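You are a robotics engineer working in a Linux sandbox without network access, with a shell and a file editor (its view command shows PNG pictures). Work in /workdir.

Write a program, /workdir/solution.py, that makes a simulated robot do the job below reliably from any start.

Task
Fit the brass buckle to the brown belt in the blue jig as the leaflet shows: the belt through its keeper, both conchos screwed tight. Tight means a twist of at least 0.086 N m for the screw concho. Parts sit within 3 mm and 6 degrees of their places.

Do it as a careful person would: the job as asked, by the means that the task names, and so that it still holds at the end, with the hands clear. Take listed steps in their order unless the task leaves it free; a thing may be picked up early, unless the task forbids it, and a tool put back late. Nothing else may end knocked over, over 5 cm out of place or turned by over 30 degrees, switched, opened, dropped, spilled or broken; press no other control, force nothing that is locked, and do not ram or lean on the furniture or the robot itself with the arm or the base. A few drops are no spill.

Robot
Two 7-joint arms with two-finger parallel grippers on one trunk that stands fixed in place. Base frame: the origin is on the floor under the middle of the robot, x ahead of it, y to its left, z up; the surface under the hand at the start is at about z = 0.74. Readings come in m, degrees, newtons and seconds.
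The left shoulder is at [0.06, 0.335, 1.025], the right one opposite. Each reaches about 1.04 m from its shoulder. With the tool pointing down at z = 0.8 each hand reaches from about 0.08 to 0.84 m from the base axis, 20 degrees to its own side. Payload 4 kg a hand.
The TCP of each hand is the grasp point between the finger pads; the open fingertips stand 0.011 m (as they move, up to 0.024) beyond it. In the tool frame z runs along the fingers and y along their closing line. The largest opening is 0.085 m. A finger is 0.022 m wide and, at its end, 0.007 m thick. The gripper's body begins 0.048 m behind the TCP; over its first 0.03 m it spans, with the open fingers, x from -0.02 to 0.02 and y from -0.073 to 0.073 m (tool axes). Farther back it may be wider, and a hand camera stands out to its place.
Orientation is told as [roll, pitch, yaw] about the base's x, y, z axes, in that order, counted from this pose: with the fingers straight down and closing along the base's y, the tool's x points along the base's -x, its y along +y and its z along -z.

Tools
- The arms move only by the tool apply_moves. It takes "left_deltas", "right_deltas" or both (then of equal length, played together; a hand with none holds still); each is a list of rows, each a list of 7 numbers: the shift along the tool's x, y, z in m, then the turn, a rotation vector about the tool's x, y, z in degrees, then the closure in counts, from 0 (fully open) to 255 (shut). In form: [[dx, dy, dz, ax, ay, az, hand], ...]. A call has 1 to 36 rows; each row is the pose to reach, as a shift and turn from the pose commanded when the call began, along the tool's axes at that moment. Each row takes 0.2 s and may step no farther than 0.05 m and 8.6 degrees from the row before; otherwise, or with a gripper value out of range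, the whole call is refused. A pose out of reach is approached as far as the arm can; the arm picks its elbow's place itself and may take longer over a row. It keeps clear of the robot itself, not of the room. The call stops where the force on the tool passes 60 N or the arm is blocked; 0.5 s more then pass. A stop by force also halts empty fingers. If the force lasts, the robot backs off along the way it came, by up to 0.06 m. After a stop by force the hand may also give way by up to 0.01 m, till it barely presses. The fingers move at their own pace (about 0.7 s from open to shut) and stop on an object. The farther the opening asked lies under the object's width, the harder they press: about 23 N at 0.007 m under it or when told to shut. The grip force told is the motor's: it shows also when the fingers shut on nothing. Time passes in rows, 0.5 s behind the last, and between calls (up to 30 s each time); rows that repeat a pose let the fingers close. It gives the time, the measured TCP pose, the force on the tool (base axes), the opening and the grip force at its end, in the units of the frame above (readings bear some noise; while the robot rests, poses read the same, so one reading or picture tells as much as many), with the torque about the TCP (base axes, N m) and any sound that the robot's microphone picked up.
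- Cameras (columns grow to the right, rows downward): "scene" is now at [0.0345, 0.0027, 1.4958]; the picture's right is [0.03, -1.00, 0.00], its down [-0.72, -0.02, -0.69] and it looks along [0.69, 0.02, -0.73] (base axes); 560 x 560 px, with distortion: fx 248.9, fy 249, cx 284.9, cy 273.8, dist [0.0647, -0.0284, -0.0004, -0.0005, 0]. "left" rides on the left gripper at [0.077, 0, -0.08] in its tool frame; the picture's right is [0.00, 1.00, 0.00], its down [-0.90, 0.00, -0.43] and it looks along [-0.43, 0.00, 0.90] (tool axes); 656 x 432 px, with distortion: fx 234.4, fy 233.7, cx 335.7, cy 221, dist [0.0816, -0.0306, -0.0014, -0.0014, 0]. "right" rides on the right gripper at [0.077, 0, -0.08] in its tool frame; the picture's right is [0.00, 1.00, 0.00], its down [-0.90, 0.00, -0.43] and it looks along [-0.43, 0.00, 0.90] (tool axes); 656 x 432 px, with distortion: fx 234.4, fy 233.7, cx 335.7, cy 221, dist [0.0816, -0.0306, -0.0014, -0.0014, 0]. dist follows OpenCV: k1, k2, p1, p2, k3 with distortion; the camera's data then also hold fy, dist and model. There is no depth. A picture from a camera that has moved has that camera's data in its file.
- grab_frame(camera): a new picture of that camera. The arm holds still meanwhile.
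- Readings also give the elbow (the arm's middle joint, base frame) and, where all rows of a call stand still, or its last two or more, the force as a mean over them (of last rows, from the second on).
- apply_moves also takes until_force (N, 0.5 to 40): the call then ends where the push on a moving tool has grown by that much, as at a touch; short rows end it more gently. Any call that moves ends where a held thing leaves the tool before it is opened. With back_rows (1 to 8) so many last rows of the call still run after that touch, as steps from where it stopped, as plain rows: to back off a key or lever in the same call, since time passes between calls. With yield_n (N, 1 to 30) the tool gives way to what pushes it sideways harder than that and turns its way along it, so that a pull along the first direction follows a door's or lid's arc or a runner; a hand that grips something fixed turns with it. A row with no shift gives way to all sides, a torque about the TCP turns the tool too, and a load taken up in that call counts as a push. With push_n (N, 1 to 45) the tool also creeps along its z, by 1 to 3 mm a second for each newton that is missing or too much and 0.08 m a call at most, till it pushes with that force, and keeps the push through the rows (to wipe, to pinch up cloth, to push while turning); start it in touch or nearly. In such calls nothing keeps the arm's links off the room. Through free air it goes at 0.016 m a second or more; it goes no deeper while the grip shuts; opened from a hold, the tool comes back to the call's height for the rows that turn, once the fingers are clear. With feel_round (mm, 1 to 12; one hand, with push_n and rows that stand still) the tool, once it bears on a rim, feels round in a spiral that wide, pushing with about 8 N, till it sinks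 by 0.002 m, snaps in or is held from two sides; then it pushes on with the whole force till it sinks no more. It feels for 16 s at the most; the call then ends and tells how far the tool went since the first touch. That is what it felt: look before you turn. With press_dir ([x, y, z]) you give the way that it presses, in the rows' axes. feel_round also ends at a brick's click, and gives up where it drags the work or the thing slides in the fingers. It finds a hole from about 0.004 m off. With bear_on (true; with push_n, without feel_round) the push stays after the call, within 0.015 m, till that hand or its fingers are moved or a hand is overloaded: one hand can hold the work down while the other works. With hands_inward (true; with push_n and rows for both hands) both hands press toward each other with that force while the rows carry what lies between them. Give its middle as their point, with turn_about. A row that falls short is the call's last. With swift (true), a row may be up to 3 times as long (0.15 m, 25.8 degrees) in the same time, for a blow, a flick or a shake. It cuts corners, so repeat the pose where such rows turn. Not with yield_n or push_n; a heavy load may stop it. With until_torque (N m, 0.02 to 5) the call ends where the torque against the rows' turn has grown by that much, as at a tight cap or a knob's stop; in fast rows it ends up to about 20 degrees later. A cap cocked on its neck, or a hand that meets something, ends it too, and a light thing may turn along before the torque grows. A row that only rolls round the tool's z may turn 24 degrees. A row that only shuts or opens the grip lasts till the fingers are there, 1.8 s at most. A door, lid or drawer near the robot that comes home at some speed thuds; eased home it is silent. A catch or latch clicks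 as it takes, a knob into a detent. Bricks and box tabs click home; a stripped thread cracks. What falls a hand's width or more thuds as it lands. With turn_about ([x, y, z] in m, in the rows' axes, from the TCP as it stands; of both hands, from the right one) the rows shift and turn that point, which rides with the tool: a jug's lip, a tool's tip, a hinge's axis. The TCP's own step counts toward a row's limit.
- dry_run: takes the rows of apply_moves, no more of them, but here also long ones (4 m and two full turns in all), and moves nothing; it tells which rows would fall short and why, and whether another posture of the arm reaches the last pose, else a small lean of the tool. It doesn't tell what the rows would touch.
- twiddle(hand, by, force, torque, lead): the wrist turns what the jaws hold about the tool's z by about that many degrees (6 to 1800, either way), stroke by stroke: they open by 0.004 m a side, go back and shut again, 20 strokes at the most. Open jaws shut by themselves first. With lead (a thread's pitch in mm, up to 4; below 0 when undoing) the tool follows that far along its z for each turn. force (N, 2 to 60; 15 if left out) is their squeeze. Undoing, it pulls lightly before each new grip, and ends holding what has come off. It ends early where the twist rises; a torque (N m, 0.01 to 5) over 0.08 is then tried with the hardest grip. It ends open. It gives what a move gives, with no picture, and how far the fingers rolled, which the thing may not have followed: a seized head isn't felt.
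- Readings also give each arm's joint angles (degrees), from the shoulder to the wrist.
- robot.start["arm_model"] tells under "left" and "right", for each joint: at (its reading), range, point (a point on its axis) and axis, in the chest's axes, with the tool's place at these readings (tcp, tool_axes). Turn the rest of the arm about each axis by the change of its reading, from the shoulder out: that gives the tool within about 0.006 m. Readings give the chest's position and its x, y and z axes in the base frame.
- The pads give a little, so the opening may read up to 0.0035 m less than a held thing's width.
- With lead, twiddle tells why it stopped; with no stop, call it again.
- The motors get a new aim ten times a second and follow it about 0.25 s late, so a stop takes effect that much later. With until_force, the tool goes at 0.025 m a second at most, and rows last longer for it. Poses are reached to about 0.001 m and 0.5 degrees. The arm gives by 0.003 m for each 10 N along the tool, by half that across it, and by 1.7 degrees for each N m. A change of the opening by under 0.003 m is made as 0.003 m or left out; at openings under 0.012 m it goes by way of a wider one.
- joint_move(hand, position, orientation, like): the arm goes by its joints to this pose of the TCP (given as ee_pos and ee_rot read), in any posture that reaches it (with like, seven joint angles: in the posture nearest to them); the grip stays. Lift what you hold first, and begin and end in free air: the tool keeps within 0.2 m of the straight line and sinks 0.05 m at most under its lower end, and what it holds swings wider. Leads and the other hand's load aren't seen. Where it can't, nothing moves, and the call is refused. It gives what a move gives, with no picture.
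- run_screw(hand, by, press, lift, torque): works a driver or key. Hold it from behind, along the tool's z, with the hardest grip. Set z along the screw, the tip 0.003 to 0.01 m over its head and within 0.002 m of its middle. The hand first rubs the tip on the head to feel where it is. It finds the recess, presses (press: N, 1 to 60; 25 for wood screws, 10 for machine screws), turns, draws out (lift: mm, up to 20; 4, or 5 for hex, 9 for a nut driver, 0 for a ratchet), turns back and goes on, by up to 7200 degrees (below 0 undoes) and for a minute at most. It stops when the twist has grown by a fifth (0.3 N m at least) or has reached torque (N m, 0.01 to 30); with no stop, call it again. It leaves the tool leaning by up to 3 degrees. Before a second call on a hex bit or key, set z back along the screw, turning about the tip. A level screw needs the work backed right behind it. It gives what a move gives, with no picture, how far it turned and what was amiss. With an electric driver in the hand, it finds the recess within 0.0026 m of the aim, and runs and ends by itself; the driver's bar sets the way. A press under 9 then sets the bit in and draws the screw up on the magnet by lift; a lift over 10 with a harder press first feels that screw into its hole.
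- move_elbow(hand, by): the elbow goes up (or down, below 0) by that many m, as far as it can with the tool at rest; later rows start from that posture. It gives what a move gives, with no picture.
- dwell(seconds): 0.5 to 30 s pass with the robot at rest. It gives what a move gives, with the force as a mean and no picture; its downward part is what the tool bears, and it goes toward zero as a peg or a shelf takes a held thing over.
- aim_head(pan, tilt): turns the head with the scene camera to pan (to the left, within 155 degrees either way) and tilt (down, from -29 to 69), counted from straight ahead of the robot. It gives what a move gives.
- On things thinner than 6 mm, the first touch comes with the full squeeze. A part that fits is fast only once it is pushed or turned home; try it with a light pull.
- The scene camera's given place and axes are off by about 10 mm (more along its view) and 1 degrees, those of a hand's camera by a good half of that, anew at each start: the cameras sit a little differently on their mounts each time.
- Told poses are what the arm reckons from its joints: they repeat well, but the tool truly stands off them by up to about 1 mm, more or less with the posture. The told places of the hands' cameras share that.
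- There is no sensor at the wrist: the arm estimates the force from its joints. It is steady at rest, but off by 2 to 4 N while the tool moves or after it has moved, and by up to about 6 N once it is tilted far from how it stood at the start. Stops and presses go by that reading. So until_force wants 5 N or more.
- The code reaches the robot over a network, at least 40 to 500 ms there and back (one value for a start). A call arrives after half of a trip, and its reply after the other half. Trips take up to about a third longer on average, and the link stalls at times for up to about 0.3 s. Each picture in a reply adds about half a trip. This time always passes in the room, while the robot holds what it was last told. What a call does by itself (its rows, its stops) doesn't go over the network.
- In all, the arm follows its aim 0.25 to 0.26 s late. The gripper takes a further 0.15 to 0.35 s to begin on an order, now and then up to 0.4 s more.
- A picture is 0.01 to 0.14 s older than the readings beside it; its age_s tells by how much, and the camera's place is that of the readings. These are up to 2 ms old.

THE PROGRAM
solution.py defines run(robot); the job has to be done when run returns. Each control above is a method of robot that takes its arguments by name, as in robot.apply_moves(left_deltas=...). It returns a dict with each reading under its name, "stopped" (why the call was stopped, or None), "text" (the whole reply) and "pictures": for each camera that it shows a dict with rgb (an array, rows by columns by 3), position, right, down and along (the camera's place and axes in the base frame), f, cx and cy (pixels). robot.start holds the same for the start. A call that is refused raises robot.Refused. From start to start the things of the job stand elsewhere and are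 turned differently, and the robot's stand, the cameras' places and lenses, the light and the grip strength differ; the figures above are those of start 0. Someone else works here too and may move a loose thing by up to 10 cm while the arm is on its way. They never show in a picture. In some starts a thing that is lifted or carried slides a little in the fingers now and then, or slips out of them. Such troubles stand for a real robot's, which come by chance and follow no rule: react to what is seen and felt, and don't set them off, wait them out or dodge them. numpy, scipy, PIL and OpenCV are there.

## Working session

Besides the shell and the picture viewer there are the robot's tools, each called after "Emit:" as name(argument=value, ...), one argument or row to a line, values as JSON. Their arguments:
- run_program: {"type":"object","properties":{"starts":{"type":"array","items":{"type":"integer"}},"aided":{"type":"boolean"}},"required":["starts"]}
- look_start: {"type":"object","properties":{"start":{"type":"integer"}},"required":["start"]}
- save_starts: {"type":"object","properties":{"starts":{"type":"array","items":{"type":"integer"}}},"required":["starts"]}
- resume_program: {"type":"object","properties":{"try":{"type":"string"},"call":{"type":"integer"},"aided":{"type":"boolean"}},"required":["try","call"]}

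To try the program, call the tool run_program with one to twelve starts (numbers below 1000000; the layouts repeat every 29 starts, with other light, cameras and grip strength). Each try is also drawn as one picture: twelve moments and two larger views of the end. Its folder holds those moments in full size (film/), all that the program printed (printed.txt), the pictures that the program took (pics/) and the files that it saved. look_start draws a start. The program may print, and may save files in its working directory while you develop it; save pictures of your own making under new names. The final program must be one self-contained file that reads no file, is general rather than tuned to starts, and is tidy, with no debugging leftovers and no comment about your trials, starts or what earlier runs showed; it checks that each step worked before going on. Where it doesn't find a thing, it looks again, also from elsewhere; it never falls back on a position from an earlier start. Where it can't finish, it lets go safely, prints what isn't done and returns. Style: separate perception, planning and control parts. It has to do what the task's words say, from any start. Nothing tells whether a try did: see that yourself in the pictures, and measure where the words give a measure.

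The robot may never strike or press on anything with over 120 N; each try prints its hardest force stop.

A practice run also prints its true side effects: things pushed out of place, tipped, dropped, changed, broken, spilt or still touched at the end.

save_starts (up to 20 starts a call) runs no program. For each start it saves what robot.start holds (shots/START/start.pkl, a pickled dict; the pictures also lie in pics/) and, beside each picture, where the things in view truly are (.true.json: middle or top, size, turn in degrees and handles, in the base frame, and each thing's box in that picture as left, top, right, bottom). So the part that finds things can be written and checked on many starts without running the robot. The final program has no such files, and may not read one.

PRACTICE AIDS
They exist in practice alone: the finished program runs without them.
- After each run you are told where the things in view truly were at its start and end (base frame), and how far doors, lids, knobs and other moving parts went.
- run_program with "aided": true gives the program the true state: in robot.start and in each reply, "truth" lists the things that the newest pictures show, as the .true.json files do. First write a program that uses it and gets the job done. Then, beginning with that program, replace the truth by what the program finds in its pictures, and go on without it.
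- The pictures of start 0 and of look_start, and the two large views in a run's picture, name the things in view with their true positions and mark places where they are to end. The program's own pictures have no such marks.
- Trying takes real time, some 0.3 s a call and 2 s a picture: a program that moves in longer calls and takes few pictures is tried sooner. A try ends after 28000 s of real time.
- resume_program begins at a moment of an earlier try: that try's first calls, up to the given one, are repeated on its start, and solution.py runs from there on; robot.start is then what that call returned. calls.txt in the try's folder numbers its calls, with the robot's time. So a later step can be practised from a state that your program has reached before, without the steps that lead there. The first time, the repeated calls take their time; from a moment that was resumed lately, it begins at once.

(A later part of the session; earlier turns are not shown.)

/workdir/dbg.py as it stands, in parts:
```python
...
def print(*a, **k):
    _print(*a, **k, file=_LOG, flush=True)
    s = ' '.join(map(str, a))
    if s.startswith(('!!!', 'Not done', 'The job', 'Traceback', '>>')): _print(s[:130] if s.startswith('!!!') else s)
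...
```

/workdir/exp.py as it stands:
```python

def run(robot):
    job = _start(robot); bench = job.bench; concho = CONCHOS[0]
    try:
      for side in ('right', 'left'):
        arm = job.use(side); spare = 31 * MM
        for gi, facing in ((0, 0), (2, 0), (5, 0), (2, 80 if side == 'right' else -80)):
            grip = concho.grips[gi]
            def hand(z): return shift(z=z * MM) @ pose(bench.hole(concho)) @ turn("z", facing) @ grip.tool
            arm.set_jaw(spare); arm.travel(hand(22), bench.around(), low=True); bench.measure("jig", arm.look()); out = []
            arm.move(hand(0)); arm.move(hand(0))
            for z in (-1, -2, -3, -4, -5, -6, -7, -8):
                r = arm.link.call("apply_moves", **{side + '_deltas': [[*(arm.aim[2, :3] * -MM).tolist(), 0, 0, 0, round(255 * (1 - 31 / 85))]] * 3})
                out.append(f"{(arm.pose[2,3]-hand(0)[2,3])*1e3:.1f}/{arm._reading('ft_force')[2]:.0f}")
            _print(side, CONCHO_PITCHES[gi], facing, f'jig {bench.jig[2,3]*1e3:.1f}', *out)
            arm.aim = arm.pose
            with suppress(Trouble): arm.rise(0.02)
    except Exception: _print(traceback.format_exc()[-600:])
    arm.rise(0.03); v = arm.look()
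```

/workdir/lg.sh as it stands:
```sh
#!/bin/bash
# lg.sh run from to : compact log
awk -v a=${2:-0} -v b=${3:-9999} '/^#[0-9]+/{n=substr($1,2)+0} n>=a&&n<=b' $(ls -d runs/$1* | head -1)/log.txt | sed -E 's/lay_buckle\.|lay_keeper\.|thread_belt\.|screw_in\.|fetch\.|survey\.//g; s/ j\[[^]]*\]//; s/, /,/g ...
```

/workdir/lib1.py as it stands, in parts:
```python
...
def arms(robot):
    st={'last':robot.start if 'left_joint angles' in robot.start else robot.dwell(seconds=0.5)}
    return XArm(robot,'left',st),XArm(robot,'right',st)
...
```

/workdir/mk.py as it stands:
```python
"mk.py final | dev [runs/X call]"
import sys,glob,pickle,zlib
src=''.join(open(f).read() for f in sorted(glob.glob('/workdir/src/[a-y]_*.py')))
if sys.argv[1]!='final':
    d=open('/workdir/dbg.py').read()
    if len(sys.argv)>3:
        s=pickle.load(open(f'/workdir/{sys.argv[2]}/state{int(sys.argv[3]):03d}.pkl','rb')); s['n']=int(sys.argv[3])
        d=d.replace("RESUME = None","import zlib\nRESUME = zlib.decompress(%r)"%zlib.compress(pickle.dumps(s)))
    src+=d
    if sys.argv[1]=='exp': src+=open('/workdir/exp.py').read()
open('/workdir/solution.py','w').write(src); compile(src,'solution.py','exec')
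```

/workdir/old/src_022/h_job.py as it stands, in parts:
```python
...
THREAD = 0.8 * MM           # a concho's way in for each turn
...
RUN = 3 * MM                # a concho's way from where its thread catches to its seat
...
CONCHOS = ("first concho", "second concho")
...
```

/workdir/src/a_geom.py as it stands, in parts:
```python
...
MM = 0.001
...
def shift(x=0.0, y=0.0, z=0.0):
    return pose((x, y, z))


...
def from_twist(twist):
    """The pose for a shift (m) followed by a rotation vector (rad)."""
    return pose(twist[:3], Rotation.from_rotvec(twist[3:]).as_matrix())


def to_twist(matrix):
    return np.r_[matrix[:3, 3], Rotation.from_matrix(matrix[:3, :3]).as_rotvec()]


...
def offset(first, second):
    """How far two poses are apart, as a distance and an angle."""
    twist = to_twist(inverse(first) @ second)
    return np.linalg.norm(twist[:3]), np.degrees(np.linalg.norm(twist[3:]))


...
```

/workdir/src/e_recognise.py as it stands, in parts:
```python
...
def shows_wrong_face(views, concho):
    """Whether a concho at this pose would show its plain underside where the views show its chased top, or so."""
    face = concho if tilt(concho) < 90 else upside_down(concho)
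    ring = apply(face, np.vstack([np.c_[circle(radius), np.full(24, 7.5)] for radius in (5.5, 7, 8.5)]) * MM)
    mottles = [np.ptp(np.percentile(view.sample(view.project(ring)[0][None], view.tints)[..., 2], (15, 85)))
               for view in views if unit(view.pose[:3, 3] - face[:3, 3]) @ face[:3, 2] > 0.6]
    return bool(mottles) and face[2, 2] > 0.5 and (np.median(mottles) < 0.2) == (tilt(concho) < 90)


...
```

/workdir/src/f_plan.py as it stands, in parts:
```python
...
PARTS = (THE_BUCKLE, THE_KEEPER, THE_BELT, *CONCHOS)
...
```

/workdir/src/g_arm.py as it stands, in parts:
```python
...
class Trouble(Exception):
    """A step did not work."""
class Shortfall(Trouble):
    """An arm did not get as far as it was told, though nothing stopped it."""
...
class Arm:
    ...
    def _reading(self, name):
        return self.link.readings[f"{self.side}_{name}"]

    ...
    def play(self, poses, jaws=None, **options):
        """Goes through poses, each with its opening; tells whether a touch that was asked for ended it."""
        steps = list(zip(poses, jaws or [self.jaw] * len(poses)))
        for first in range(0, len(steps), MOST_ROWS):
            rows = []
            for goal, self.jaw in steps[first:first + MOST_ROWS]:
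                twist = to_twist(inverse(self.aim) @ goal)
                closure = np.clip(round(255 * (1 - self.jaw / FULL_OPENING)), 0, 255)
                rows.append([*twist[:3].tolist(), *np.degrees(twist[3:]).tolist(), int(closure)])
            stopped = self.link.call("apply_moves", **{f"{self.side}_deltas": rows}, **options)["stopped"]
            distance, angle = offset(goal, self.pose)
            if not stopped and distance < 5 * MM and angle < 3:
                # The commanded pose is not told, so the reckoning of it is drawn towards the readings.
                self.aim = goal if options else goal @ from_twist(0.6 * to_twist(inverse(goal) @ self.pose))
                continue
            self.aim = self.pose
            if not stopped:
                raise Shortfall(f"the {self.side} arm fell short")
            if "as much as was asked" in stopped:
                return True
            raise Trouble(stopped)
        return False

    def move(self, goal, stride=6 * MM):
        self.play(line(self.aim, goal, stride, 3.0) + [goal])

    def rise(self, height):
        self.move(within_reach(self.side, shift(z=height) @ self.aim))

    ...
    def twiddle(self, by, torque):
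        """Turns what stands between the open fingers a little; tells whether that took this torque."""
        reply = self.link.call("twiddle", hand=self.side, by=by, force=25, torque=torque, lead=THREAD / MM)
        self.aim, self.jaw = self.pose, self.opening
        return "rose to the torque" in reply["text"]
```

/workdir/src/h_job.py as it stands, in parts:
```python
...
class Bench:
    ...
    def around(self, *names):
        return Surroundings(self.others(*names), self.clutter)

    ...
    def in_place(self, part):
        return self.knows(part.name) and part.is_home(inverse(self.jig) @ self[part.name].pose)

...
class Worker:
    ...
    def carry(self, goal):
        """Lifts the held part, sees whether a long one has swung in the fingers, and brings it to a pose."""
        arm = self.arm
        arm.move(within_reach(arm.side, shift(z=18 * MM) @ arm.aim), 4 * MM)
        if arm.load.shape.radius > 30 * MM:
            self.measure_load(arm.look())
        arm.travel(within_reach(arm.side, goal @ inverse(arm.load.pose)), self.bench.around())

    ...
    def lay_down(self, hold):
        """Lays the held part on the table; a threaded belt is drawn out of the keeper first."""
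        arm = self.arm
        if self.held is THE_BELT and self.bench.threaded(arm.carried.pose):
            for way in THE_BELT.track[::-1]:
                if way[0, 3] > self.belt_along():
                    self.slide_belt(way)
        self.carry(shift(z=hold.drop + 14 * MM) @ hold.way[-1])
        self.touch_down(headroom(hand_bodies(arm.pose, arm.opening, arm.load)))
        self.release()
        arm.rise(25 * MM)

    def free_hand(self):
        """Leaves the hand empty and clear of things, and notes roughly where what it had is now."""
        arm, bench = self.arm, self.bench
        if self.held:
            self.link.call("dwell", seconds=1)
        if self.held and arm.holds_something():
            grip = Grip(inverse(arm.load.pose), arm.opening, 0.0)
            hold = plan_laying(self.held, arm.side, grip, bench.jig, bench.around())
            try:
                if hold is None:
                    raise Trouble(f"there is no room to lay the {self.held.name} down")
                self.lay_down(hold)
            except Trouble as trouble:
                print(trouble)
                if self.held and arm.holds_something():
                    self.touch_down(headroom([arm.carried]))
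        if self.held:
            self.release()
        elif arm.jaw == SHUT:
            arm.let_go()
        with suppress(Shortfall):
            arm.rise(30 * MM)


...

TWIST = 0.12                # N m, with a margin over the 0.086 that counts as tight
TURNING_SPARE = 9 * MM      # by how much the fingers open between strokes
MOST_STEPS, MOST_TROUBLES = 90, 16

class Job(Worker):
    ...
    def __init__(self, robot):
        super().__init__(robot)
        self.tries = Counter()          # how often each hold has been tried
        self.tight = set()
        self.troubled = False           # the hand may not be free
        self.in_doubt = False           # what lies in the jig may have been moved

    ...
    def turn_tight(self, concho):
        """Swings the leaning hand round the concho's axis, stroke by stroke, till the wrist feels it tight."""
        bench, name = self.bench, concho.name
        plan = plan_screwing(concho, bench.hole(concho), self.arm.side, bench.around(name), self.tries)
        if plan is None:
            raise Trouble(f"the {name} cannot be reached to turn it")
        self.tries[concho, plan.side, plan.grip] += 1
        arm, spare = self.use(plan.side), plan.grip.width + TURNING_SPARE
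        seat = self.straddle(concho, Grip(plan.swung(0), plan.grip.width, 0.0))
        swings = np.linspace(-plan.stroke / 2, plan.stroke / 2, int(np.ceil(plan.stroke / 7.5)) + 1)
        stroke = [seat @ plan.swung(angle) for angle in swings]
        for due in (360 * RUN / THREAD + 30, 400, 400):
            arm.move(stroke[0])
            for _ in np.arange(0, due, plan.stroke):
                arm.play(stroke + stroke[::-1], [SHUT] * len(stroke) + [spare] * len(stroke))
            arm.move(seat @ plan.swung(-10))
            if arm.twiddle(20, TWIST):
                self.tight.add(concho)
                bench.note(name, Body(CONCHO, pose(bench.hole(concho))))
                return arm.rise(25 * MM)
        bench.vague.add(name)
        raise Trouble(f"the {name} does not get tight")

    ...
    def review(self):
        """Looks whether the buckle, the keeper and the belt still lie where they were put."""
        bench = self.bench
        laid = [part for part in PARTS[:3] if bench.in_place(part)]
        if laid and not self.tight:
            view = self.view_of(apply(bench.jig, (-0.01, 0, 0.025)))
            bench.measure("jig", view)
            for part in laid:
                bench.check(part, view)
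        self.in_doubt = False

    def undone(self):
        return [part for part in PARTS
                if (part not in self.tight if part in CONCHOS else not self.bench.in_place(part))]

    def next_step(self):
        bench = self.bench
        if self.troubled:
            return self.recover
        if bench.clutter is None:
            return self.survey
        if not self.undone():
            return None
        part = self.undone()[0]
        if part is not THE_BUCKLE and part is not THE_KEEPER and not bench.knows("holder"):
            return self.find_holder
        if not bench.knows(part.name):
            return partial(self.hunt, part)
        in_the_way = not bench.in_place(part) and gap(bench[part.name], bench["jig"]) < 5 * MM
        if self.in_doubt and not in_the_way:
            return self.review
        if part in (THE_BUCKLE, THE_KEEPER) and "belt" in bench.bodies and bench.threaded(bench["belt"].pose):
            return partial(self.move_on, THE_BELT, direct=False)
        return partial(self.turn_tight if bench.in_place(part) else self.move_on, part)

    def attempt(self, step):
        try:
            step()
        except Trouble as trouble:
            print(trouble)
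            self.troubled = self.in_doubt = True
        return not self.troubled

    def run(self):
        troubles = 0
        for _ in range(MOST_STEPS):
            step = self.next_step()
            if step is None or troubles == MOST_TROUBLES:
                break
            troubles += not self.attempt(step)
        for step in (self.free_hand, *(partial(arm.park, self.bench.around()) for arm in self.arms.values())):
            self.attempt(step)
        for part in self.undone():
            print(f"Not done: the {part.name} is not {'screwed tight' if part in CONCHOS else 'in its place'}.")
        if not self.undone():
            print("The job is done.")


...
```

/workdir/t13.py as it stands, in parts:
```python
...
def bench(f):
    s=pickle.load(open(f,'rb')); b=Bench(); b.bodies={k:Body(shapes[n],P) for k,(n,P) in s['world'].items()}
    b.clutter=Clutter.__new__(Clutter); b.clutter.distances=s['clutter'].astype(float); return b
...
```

```bash
cd /workdir; sed -n 24,200p src/a_geom.py; cat src/c_view.py
```

```text
# ============================================================== geometry

def pose(position=(0, 0, 0), rotation=np.eye(3)):
    matrix = np.eye(4)
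    matrix[:3, :3] = rotation
    matrix[:3, 3] = position
    return matrix


def shift(x=0.0, y=0.0, z=0.0):
    return pose((x, y, z))


def turn(axis, degrees):
    return pose(rotation=Rotation.from_euler(axis, degrees, degrees=True).as_matrix())


def apply(matrix, points):
    return np.asarray(points, float) @ matrix[:3, :3].T + matrix[:3, 3]


def from_twist(twist):
    """The pose for a shift (m) followed by a rotation vector (rad)."""
    return pose(twist[:3], Rotation.from_rotvec(twist[3:]).as_matrix())


def to_twist(matrix):
    return np.r_[matrix[:3, 3], Rotation.from_matrix(matrix[:3, :3]).as_rotvec()]


def unit(vectors):
    return vectors / (np.linalg.norm(vectors, axis=-1, keepdims=True) + 1e-12)


def wrap(degrees):
    return (degrees + 180.0) % 360.0 - 180.0


def heading(matrix):
    """The direction of a pose's x axis, seen from above."""
    return np.degrees(np.arctan2(matrix[1, 0], matrix[0, 0]))


def tilt(matrix):
    return np.degrees(np.arccos(np.clip(matrix[2, 2], -1.0, 1.0)))


def offset(first, second):
    """How far two poses are apart, as a distance and an angle."""
    twist = to_twist(inverse(first) @ second)
    return np.linalg.norm(twist[:3]), np.degrees(np.linalg.norm(twist[3:]))


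def grid(xs, ys):
    return np.stack(np.meshgrid(xs, ys), -1)


class Prism:
    """A convex outline drawn out along an axis; all given in mm."""

    def __init__(self, outline, low, high, axis="z", stuff=None):
        outline = np.asarray(outline, float)
        count = len(outline)
        order = {"x": [2, 0, 1], "y": [0, 2, 1], "z": [0, 1, 2]}[axis]
        rings = [np.c_[outline, np.full(count, end)][:, order] for end in (low, high)]
        self.stuff = stuff
        self.corners = np.vstack(rings) * MM
        self.middle = self.corners.mean(0)
        here, ahead = np.arange(count), (np.arange(count) + 1) % count
        along = np.array([0.0, 0.0, 1.0])[order]
        sides = np.cross(self.corners[ahead] - self.corners[here], along)
        normals = unit(np.vstack([sides, along, along]))
        anchors = self.corners[np.r_[here, 0, count]]
        inward = ((anchors - self.middle) * normals).sum(1) < 0
        normals[inward] *= -1
        self.normals, self.offsets = normals, (normals * anchors).sum(1)
        ends = np.full(count, count)
        # Each edge: its two corners, then its two faces.
        self.edges = np.vstack([np.c_[here, ahead, here, ends],
                                np.c_[here + count, ahead + count, here, ends + 1],
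                                np.c_[ahead, ahead + count, here, ahead]])

    def cast(self, origin, rays):
        """Distance along each ray to the solid (inf for a miss) and the face that it meets."""
        slope = rays @ self.normals.T
        slope[np.abs(slope) < 1e-9] = 1e-9
        reach = (self.offsets - self.normals @ origin) / slope
        entries = np.where(slope < 0, reach, -np.inf)
        near, far = entries.max(1), np.where(slope > 0, reach, np.inf).min(1)
        return np.where((near <= far) & (near > 0), near, np.inf), entries.argmax(1)


def box(xs, ys, zs, stuff=None):
    outline = [(xs[0], ys[0]), (xs[1], ys[0]), (xs[1], ys[1]), (xs[0], ys[1])]
    return Prism(outline, zs[0], zs[1], stuff=stuff)


def circle(radius, centre=(0, 0), sides=24):
    angles = np.arange(sides) * 2 * np.pi / sides
    return np.c_[np.cos(angles), np.sin(angles)] * radius + centre


class Shape:
    """A rigid thing made of prisms, with points along their edges; creases tells if inner edges can be trusted."""

    def __init__(self, stuff, prisms, spacing=1.5 * MM, creases=True):
        self.stuff, self.prisms, self.creases = stuff, prisms, creases
        for prism in prisms:
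            prism.stuff = stuff if prism.stuff is None else prism.stuff
        self.corners = np.vstack([prism.corners for prism in prisms])
        self.middle = (self.corners.min(0) + self.corners.max(0)) / 2
        self.radius = np.linalg.norm(self.corners - self.middle, axis=1).max()
        points, tangents, faces = [], [], []
        for prism in prisms:
            for first, second, face_a, face_b in prism.edges:
                start, span = prism.corners[first], prism.corners[second] - prism.corners[first]
                count = max(1, int(np.linalg.norm(span) / spacing))
                for share in (np.arange(count) + 0.5) / count:
                    points.append(start + share * span)
                    tangents.append(span)
                    faces.append(prism.normals[[face_a, face_b]])
        self.points, self.tangents, self.faces = np.array(points), unit(np.array(tangents)), np.array(faces)


@dataclass
class Body:
    """A shape at a pose."""
    shape: Shape
    pose: np.ndarray

    @property
    def middle(self):
        return apply(self.pose, self.shape.middle)

    @property
    def corners(self):
        return apply(self.pose, self.shape.corners)

    @property
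    def points(self):
        return apply(self.pose, self.shape.points)

    def turned(self, rotation):
        """The body turned about its middle."""
        return Body(self.shape, pose(self.middle) @ rotation @ pose(-self.middle) @ self.pose)


def cast(bodies, origin, rays):
    """For unit rays from one origin: the distance, normal, material and body of what they meet."""
    depth, normals = np.full(len(rays), np.inf), np.zeros((len(rays), 3))
    stuff, owner = np.full(len(rays), WOOD), np.full(len(rays), -1)
    for index, body in enumerate(bodies):
        start, local = apply(inverse(body.pose), origin), rays @ body.pose[:3, :3]
        towards = body.shape.middle - start
        near = np.flatnonzero(towards @ towards - (local @ towards) ** 2 < body.shape.radius ** 2)
        for prism in body.shape.prisms if len(near) else ():
            distance, face = prism.cast(start, local[near])
            closer = distance < depth[near]
            hit = near[closer]
            depth[hit], stuff[hit], owner[hit] = distance[closer], prism.stuff, index
            normals[hit] = prism.normals[face[closer]] @ body.pose[:3, :3].T
    return depth, normals, stuff, owner


WOOD, BLUE, BRASS, LEATHER, STEEL, DARK, UNKNOWN = range(7)


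# ============================================================== perception: pictures and edges

TABLE = 0.74
WOOD_TINT = np.array([0.08, 0.22, 5.05])


class View:
    """One picture, its lens, the camera's pose and the robot's own parts that stand in the way."""

    def __init__(self, picture):
        self.rgb = picture["rgb"].astype(np.float32)
        self.focal = np.array([picture["f"], picture.get("fy", picture["f"])])
        self.centre = np.array([picture["cx"], picture["cy"]])
        self.lens = np.array(picture.get("dist", np.zeros(5)), float)
        left, _, right = np.linalg.svd(np.c_[picture["right"], picture["down"], picture["along"]])
        self.told = pose(picture["position"], left @ right)
        self.pose = self.told
        self.screens = []
        radii = np.linspace(0.0, 1.65, 166)
        growth = 1 + 3 * self.lens[0] * radii ** 2 + 5 * self.lens[1] * radii ** 4 + 7 * self.lens[4] * radii ** 6
        self.widest = radii[np.cumprod(growth > 0.55) > 0].max()

    def _bend(self, flat):
        k1, k2, p1, p2, k3 = self.lens
        x, y = flat[..., 0], flat[..., 1]
        square = x * x + y * y
        gain = 1 + square * (k1 + square * (k2 + square * k3))
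        return np.stack([x * gain + 2 * p1 * x * y + p2 * (square + 2 * x * x),
                         y * gain + p1 * (square + 2 * y * y) + 2 * p2 * x * y], -1)

    def project(self, points, margin=2):
        """Pixels of points in the base frame, and which of them lie in the picture."""
        local = apply(inverse(self.pose), points)
        flat = local[..., :2] / np.maximum(local[..., 2:], 1e-3)
        inside = np.linalg.norm(flat, axis=-1) < self.widest
        pixels = self._bend(np.where(inside[..., None], flat, 0.0)) * self.focal + self.centre
        size = np.array(self.rgb.shape[1::-1]) - 1
        return pixels, inside & (pixels >= margin).all(-1) & (pixels <= size - margin).all(-1)

    def local_rays(self, pixels):
        bent = (np.asarray(pixels, float) - self.centre) / self.focal
        flat = bent.copy()
        for _ in range(10):
            flat = np.clip(flat + bent - self._bend(flat), -2.0, 2.0)
        return unit(np.concatenate([flat, np.ones_like(flat[..., :1])], -1))

    def rays(self, pixels):
        return self.local_rays(pixels) @ self.pose[:3, :3].T

    def cast(self, bodies, pixels):
        return cast(bodies, self.pose[:3, 3], self.rays(pixels))

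    def at_height(self, pixels, height):
        rays, origin = self.rays(pixels), self.pose[:3, 3]
        return origin + rays * (height - origin[2]) / np.minimum(rays[..., 2:], -1e-3)

    def sample(self, pixels, image=None):
        """Values at a two-dimensional array of pixels."""
        pixels = pixels.astype(np.float32)
        return cv2.remap(self.rgb if image is None else image, pixels[..., 0], pixels[..., 1],
                         cv2.INTER_LINEAR, borderMode=cv2.BORDER_REPLICATE)

    def covered(self, bodies, material=None):
        """The pixels that these bodies take up, or those of their parts of one material, with a little to spare."""
        rows, columns = self.rgb.shape[:2]
        pixels = grid(np.arange(1, columns, 3), np.arange(1, rows, 3))
        _, _, stuff, owner = self.cast(bodies, pixels.reshape(-1, 2))
        hit = (owner >= 0 if material is None else stuff == material).reshape(pixels.shape[:2])
        mask = cv2.resize(hit.astype(np.uint8), (columns, rows), interpolation=cv2.INTER_NEAREST)
        return cv2.dilate(mask, np.ones((5, 5), np.uint8)) > 0

    @cached_property
    def tints(self):
        """How much redder, yellower and brighter each pixel is than the table's wood (as logarithms)."""
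        logs = np.log(cv2.GaussianBlur(self.rgb, (0, 0), 0.7) + 8)
        tints = np.dstack([logs[..., 0] - logs[..., 1], logs[..., 1] - logs[..., 2], logs[..., 1]])
        spots = grid(np.arange(0.42, 0.85, 0.008), np.arange(-0.45, 0.55, 0.008)).reshape(-1, 2)
        pixels, inside = self.project(np.c_[spots, np.full(len(spots), TABLE)])
        seen = tints[tuple(pixels[inside].astype(int).T[::-1])]
        woody = seen[(np.abs(seen - WOOD_TINT) < (0.13, 0.16, 0.6)).all(1)]
        return (tints - (np.median(woody, axis=0) if len(woody) > 50 else WOOD_TINT)).astype(np.float32)

    def share(self, stuff):
        """How much each pixel looks like a material, from 0 to 1."""
        red, yellow, bright = np.moveaxis(self.tints, 2, 0)
        tests = {BRASS: lambda: [(yellow - 1.2 * red, 0.08, 0.24), (yellow, -0.04, 0.08)],
                 LEATHER: lambda: [(red - 0.6 * yellow, 0.06, 0.15), (red, 0.0, 0.07)],
                 BLUE: lambda: [(-yellow, 0.25, 0.35), (-red, 0.08, 0.17)],
                 STEEL: lambda: [(-yellow, 0.04, 0.12), (bright, -0.6, -0.35), (-np.abs(red + 0.06), -0.14, -0.08)],
                 WOOD: lambda: [(-np.abs(yellow), -0.17, -0.1), (-np.abs(red), -0.11, -0.06)]}[stuff]()
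        return np.min([np.clip((value - low) / (high - low), 0, 1) for value, low, high in tests], axis=0)

    def evidence(self, stuff, known=(), hidden=()):
        """The share of a material, left undecided on known bodies of it, on hidden ones and on the robot."""
        undecided = self.covered(known, stuff) | self.covered([*self.screens, *hidden])
        return np.where(undecided, 0.5, self.share(stuff)).astype(np.float32)


@dataclass
class Edges:
    """Edge points of a shape, each with the plane through the camera in which it was seen.

    outward is 1 or -1 for the side of that plane that lies off the shape, and 0 for an inner edge."""
    index: np.ndarray
    planes: np.ndarray
    outward: np.ndarray
    weights: np.ndarray
    expected: int

    def errors(self, local_points):
        """How far, in pixels, these points in the camera's frame lie off their planes."""
        return (self.planes * unit(local_points)).sum(1)


COLOURS = np.array([(150, 138, 105), (45, 66, 100), (140, 108, 36), (80, 50, 42),
                    (170, 172, 175), (32, 33, 34), (128, 128, 128)], float)


def clear_edges(view, body, others, margin=2.2):
    """The edge points of a body that are in plain sight and have no second edge within a margin of pixels.

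    Gives their indices, pixels, directions across the edge, outward sides and the materials on both sides."""
    shape, origin = body.shape, view.pose[:3, 3]
    points = body.points
    facing = np.einsum("nfk,nk->nf", shape.faces, (origin - points) @ body.pose[:3, :3]) > 0
    sharp = (shape.faces[:, 0] * shape.faces[:, 1]).sum(1) < 0.8
    pixels, inside = view.project(points, margin=6)
    index = np.flatnonzero(inside & facing.any(1) & (sharp | ~facing.all(1)))
    bodies = [body, *others]
    distance = np.linalg.norm(points[index] - origin, axis=1)
    index = index[cast(bodies, origin, unit(points[index] - origin))[0] > distance - 0.3 * MM]
    pixels = pixels[index]
    along = view.project(points[index] + 0.1 * MM * shape.tangents[index] @ body.pose[:3, :3].T)[0] - pixels
    across = unit(along)[:, ::-1] * (1, -1)
    probes = pixels + np.array([-margin, -0.3, 0.3, margin])[:, None, None] * across
    depth, normals, stuff, owner = view.cast(bodies, probes.reshape(-1, 2))
    own = ((owner == 0) & (stuff != WOOD)).astype(int).reshape(4, -1)
    depth, normals, stuff = np.minimum(depth, 9).reshape(4, -1), normals.reshape(4, -1, 3), stuff.reshape(4, -1)

    def alike(a, b, step):
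        smooth = (np.linalg.norm(normals[a] - normals[b], axis=1) < 0.55) & (np.abs(depth[a] - depth[b]) < step)
        return (stuff[a] == stuff[b]) & (smooth | (stuff[a] == WOOD) | (own[a] + own[b] == 2) & (not shape.creases))

    good = alike(0, 1, 5 * MM) & alike(2, 3, 5 * MM) & ~alike(1, 2, 2.5 * MM) & (stuff != UNKNOWN).all(0)
    good &= own[1] + own[2] > 0
    return index[good], pixels[good], across[good], (own[1] - own[2])[good], stuff[1:3, good].T


def find_edges(view, body, others, reach, creases=True, margin=2.2):
    """Looks for each of a body's edge points within a reach of pixels."""
    edges = clear_edges(view, body, others, margin)
    if not creases:
        edges = [array[edges[-1][:, 0] != edges[-1][:, 1]] for array in edges]
    index, pixels, across, outward, stuff = edges
    if not len(index):
        return Edges(index, np.zeros((0, 3)), outward, np.zeros(0), 0)
    mixed = stuff[:, 0] != stuff[:, 1]
    step = 0.25
    offsets = np.arange(-reach - 3, reach + 3 + step, step)
    along = across[:, ::-1] * (1, -1)
    line = pixels[:, None] + offsets[None, :, None] * across[:, None]
    profile = np.mean([view.sample(line + side * along[:, None]) for side in (-1, 0, 1)], axis=0)
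    slope = ndimage.gaussian_filter1d(profile, 0.6 / step, axis=1, order=1, mode="nearest") / step
    size = np.linalg.norm(slope, axis=2)

    # Between two materials the change of colour has to go the expected way.
    logs = np.log(profile + 12)
    change = ndimage.gaussian_filter1d(logs, 1.0 / step, axis=1, order=1, mode="nearest") / step
    wanted = np.log(COLOURS[stuff[:, 1]] + 12) - np.log(COLOURS[stuff[:, 0]] + 12)
    shade = np.where((stuff == DARK).any(1), 0.0, 0.85)[:, None]
    wanted = unit(wanted - shade * wanted.mean(1, keepdims=True))
    change = change - shade[:, None] * change.mean(2, keepdims=True)
    score = np.where(mixed[:, None], np.einsum("nsk,nk->ns", change, wanted) / 0.02, size / 3.0)

    peak = (size[:, 1:-1] >= size[:, :-2]) & (size[:, 1:-1] > size[:, 2:]) & (np.abs(offsets[1:-1]) <= reach)
    ranking = np.where(peak, score[:, 1:-1] * np.exp(-0.5 * (offsets[1:-1] / reach) ** 2), 0.0)
    best, rows = ranking.argmax(1) + 1, np.arange(len(index))
    before, top, after = (size[rows, best + side] for side in (-1, 0, 1))
    offset = offsets[best] + step * 0.5 * (before - after) / np.minimum(before - 2 * top + after, -1e-6)
    found = (ranking.max(1) > 0) & (score[rows, best] > 1.0)
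    spot = pixels + np.where(found, offset, 0.0)[:, None] * across
    planes = unit(np.cross(view.local_rays(spot - 0.5 * along), view.local_rays(spot + 0.5 * along)))
    planes /= (planes * view.local_rays(spot + across)).sum(1, keepdims=True)
    weights = np.clip(top / 12.0, 0.2, 1.0) * np.where(mixed, 1.0, 0.6)
    return Edges(index[found], planes[found], outward[found], weights[found], len(index))
```

```bash
cd /workdir; python3 - <<'E'
s=open('src/g_arm.py').read()
old=s[s.index("            distance, angle = offset(goal, self.pose)\n"):s.index("    def move(self, goal")]
new='''            distance, angle = offset(goal, self.pose)
            if not stopped and distance < 5 * MM + 0.01 * offset(goal, self.aim)[0] and angle < 3:
                # The commanded pose is not told, so the reckoning of it is drawn towards the readings.
                self.aim = goal if options else goal @ from_twist(0.6 * to_twist(inverse(goal) @ self.pose))
                continue
            if not stopped and np.linalg.norm(self._reading("ft_force")) > 12:
                self.aim = goal
                self.move(self.pose)
                raise Trouble(f"the {self.side} hand or its load came up against something")
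            self.aim = self.pose
            if not stopped:
                raise Shortfall(f"the {self.side} arm fell short")
            if "as much as was asked" in stopped:
                return True
            raise Trouble(stopped)
        return False

'''
s=s.replace(old,new); open('src/g_arm.py','w').write(s)
s=open('src/h_job.py').read()
s=s.replace("self.carry(shift(z=hold.drop + 14 * MM) @ hold.way[-1])","self.carry(shift(z=hold.drop + 30 * MM) @ hold.way[-1])")
s=s.replace('''TWIST = 0.12                # N m, with a margin over the 0.086 that counts as tight
''','''# The rounds of screwing: how far the concho is turned, and the twist (N m) asked of it then; 0.086 counts as tight.
ROUNDS = ((360 * RUN / THREAD + 30, 0.12), (400, 0.11), (400, 0.1))
''')
s=s.replace("for due in (360 * RUN / THREAD + 30, 400, 400):","for due, twist in ROUNDS:").replace("arm.twiddle(20, TWIST)","arm.twiddle(20, twist)")
s=s.replace('''        laid = [part for part in PARTS[:3] if bench.in_place(part)]
        if laid and not self.tight:''','''        laid = [part for part in PARTS if part not in CONCHOS and bench.in_place(part)]
        if laid:''')
s=s.replace("        if self.in_doubt and not in_the_way:","        if self.in_doubt and not in_the_way and not self.tight:")
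s=s.replace('''        part = self.undone()[0]
''','''        part = self.undone()[0]
        if part in CONCHOS:
            part = min(self.undone(), key=lambda concho: self.setbacks[concho] // 3)
        self.at_work = part
''')
s=s.replace('''            print(trouble)
            self.troubled = self.in_doubt = True
        return not self.troubled
''','''            print(trouble)
            self.setbacks[self.at_work] += 1
            self.troubled = self.in_doubt = True
''')
s=s.replace('''        troubles = 0
        for _ in range(MOST_STEPS):
            step = self.next_step()
            if step is None or troubles == MOST_TROUBLES:
                break
            troubles += not self.attempt(step)
        for step in (self.free_hand, *(partial(arm.park, self.bench.around()) for arm in self.arms.values())):
            self.attempt(step)
''','''        for _ in range(MOST_STEPS):
            step = self.next_step()
            if step is None or sum(self.setbacks.values()) == MOST_SETBACKS:
                break
            self.attempt(step)
        self.attempt(self.free_hand)
        self.attempt(self.review)
        for arm in self.arms.values():
            self.attempt(partial(arm.park, self.bench.around()))
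''')
s=s.replace("MOST_STEPS, MOST_TROUBLES = 90, 16","MOST_STEPS, MOST_SETBACKS = 120, 24")
s=s.replace('''        self.tight = set()
''','''        self.setbacks = Counter()       # how often a step for each part has gone wrong
        self.at_work = None             # the part that the present step is for
        self.tight = set()
''')
open('src/h_job.py','w').write(s)
s=open('src/e_recognise.py').read()
s=s.replace('''"""Whether a concho at this pose would show its plain underside where the views show its chased top, or so."""''','''"""Whether the face that the views show, chased or plain, is not the one that this pose turns upward."""''')
open('src/e_recognise.py','w').write(s)
E
python3 mk.py dev; W=200 ./lg.sh 031_start13 122 165 | grep -v "^stopped\|fit  jig" | cut -c1-200
```

```text
#122 272s l move_on.pick.move [702.9,-110.7,806.4] [0.1,18.1,150.2] F[-0.7,-1.5,-1.4] o39.5/0
#123 275s l move_on.pick.feel [703.6,-111.5,782.2] [0.1,18.1,150.2] F[-0.7,-0.7,0.7] o39.5/0
     short -0.3
#125 278s l move_on.set_concho.carry.move [703.3,-111.0,799.0] [0.1,18.2,150.2] F[-0.9,-0.3,-1.9] o21.7/20
#126 280s l move_on.set_concho.carry.travel [644.6,-60.5,814.4] [0.1,18.3,150.2] F[-1.0,-1.1,-2.3] o0.0/16 stopped in row 7 (left hand): the held thing left the tool; the commanded pose is now the mea
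!!! TROUBLE at 126: stopped in row 7 (left hand): the held thing left the tool; the commanded pose is now the measured one
=== STEP after call 126: recover
#127 282s r recover.free_hand [399.7,-559.6,1000.8] [-0.1,0.0,145.1] F[1.1,2.3,-0.3] o60.0/0
#129 285s l recover.free_hand.rise.move [644.6,-59.8,844.7] [0.1,18.2,150.2] F[0.0,-0.9,-2.1] o10.1/0
=== STEP after call 129: hunt first concho
#131 289s l hunt.sight.view_of.travel [572.8,-13.0,865.8] [0.1,20.0,146.3] F[-1.0,-0.3,-1.5] o60.4/0
     leads [(0.02,[669.0,-73.0]),(0.22,[750.0,31.0])]
#133 291s l hunt.sight.views_round.view_of.travel [602.8,-28.9,872.1] [0.1,19.9,146.3] F[0.2,-0.2,-1.7] o60.4/0
#135 293s l hunt.sight.views_round.view_of.travel [517.6,-142.0,869.3] [-0.1,20.3,146.4] F[-1.1,0.1,-0.8] o60.4/0
#137 296s l hunt.sight.views_round.view_of.travel [543.8,9.3,865.9] [-0.1,19.9,146.6] F[-0.2,-0.1,-2.3] o60.4/0
#139 298s l hunt.sight.views_round.view_of.travel [671.8,91.8,869.1] [-0.1,19.9,146.5] F[-1.5,-0.9,-2.3] o60.4/0
     tumbled concho [669.6,-77.7,745.8] h79.8 t38.0 | true [0.669,-0.077] z0.733 h-83.0 t37
=== STEP after call 140: review
#141 310s l review.view_of.travel [620.6,139.4,876.3] [0.1,20.2,161.0] F[-0.8,-0.3,-2.0] o60.4/0
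     fit  buckle m0.80 c0.84 [705.0,153.7,759.8] h-89.7 t0.1 moved 0.3/0.1 | true [0.705,0.152] z0.76 h-90.0 t0
     fit  keeper m0.67 c0.93 [705.5,62.8,760.6] h-89.9 t0.0 moved 0.3/0.1 | true [0.705,0.061] z0.761 h-90.0 t0
     fit  belt m0.97 c0.93 [705.3,71.7,763.5] h-89.6 t0.2 moved 0.4/0.2 | true [0.705,0.071] z0.764 h-90.0 t0
=== STEP after call 142: move_on first concho
     plan first concho FINAL[r f80 p-7 r0 w22/40 c0.2 d0 [669.6,-77.7,746.9] h79.8 t37.0][r f30 p30 r-0 w22/40 c0.3 d0 [705.2,143.9,770.8] h30.2 t0.1] 0s
#143 316s l move_on.pick.use.park.travel [399.2,559.7,999.8] [0.0,0.0,-145.0] F[-0.6,0.0,-1.6] o60.4/0
#145 324s r move_on.pick.travel [671.6,-65.4,798.0] [-0.1,-7.3,-100.1] F[0.7,0.6,-0.3] o40.1/0
     fit  concho m0.91 c0.94 [669.1,-78.9,746.9] h79.8 t37.0 moved 1.3/0.0 | true [0.669,-0.077] z0.733 h-83.0 t37
     again [668.9,-79.0,746.9] h79.8 t37.0 | true [0.669,-0.077] z0.733 h-83.0 t37
#147 325s r move_on.pick.move [670.7,-66.6,796.9] [-0.2,-6.8,-100.1] F[0.1,0.7,-0.4] o40.1/0
#148 328s r move_on.pick.feel [670.8,-67.1,770.0] [-0.2,-6.8,-100.1] F[0.2,0.2,-0.3] o40.1/0
     short -1.3
#150 331s r move_on.set_concho.carry.move [670.7,-66.8,788.0] [0.3,-6.6,-100.2] F[0.5,1.0,-1.3] o21.7/20
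#151 335s r move_on.set_concho.carry.travel [701.8,142.4,814.6] [0.3,29.8,-149.8] F[1.2,0.9,-1.6] o21.7/20
     held concho m0.57 [705.9,144.4,788.7] h30.2 t0.4 d[0.3,0.3,0.3] | true [0.706,0.145] z0.782 h-136.0 t1
#153 338s r move_on.set_concho.line_up.move [700.3,138.8,803.1] [-0.2,30.0,-149.5] F[-0.3,0.4,-1.3] o21.7/20
     held concho m0.66 [704.8,141.3,777.3] h30.7 t0.2 d[0.7,0.5,0.5] | true [0.705,0.141] z0.77 h-135.0 t1
#155 340s r move_on.set_concho.line_up.move [700.4,140.1,803.2] [0.3,29.8,-149.7] F[-0.2,0.2,-2.4] o21.7/20
#156 344s r move_on.set_concho.sink.touch_down.feel [700.3,140.2,796.2] [0.3,29.9,-149.7] F[-0.4,0.9,-1.2] o21.7/20 stopped in row 13 (right hand): force
     short -0.3
#158 347s r move_on.rise.move [699.7,140.3,830.9] [0.3,29.9,-149.8] F[0.5,0.1,-1.2] o30.8/0
     fit  concho m0.99 c0.98 [704.6,142.2,770.7] h30.7 t0.0 moved 0.2/0.5 | true [0.705,0.142] z0.763 h-136.0 t0
=== STEP after call 159: turn_tight first concho
     plan screwing ('left',10,-16,120)
#160 354s r turn_tight.use.park.travel [400.3,-560.5,999.4] [-0.1,0.3,145.3] F[-0.1,1.8,-2.2] o30.8/0
#162 359s l turn_tight.straddle.travel [703.0,142.6,815.9] [-0.2,9.8,163.8] F[-0.8,1.0,-1.4] o31.2/0
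#164 361s l turn_tight.straddle.move [703.5,144.0,812.7] [0.2,10.1,163.9] F[-1.7,-0.1,-1.2] o31.2/0
#165 363s l turn_tight.straddle.feel [703.5,144.5,793.6] [0.2,10.1,163.9] F[-3.1,-1.0,3.5] o31.2/0
```

```bash
cd /workdir && ls && wc -l src/*.py && python3 mk.py dev && wc -l solution.py
```

```text
body.py
cal0.py
cam.py
crop.py
dbg.py
drops.py
dv.py
exp.py
fithold.py
fitjig.py
fitparts.py
jig.pkl
jig2.pkl
jig3.pkl
lay.py
lg.sh
lib0.py
lib1.py
m0.npy
mk.py
mkx.sh
mont.py
off.py
old
ov.py
pics
refine.py
runs
shots
sm.sh
solution.py
src
start0
t.py
t10.py
t11.py
t12.py
t13.py
t2.pkl
t2.py
t3.py
t4.py
t5.py
t6.py
t7.py
t8.py
t9.py
up.py
v
  188 src/a_geom.py
   91 src/b_models.py
  187 src/c_view.py
  223 src/d_find.py
  143 src/e_recognise.py
  429 src/f_plan.py
  164 src/g_arm.py
  560 src/h_job.py
 1985 total
2111 solution.py
```

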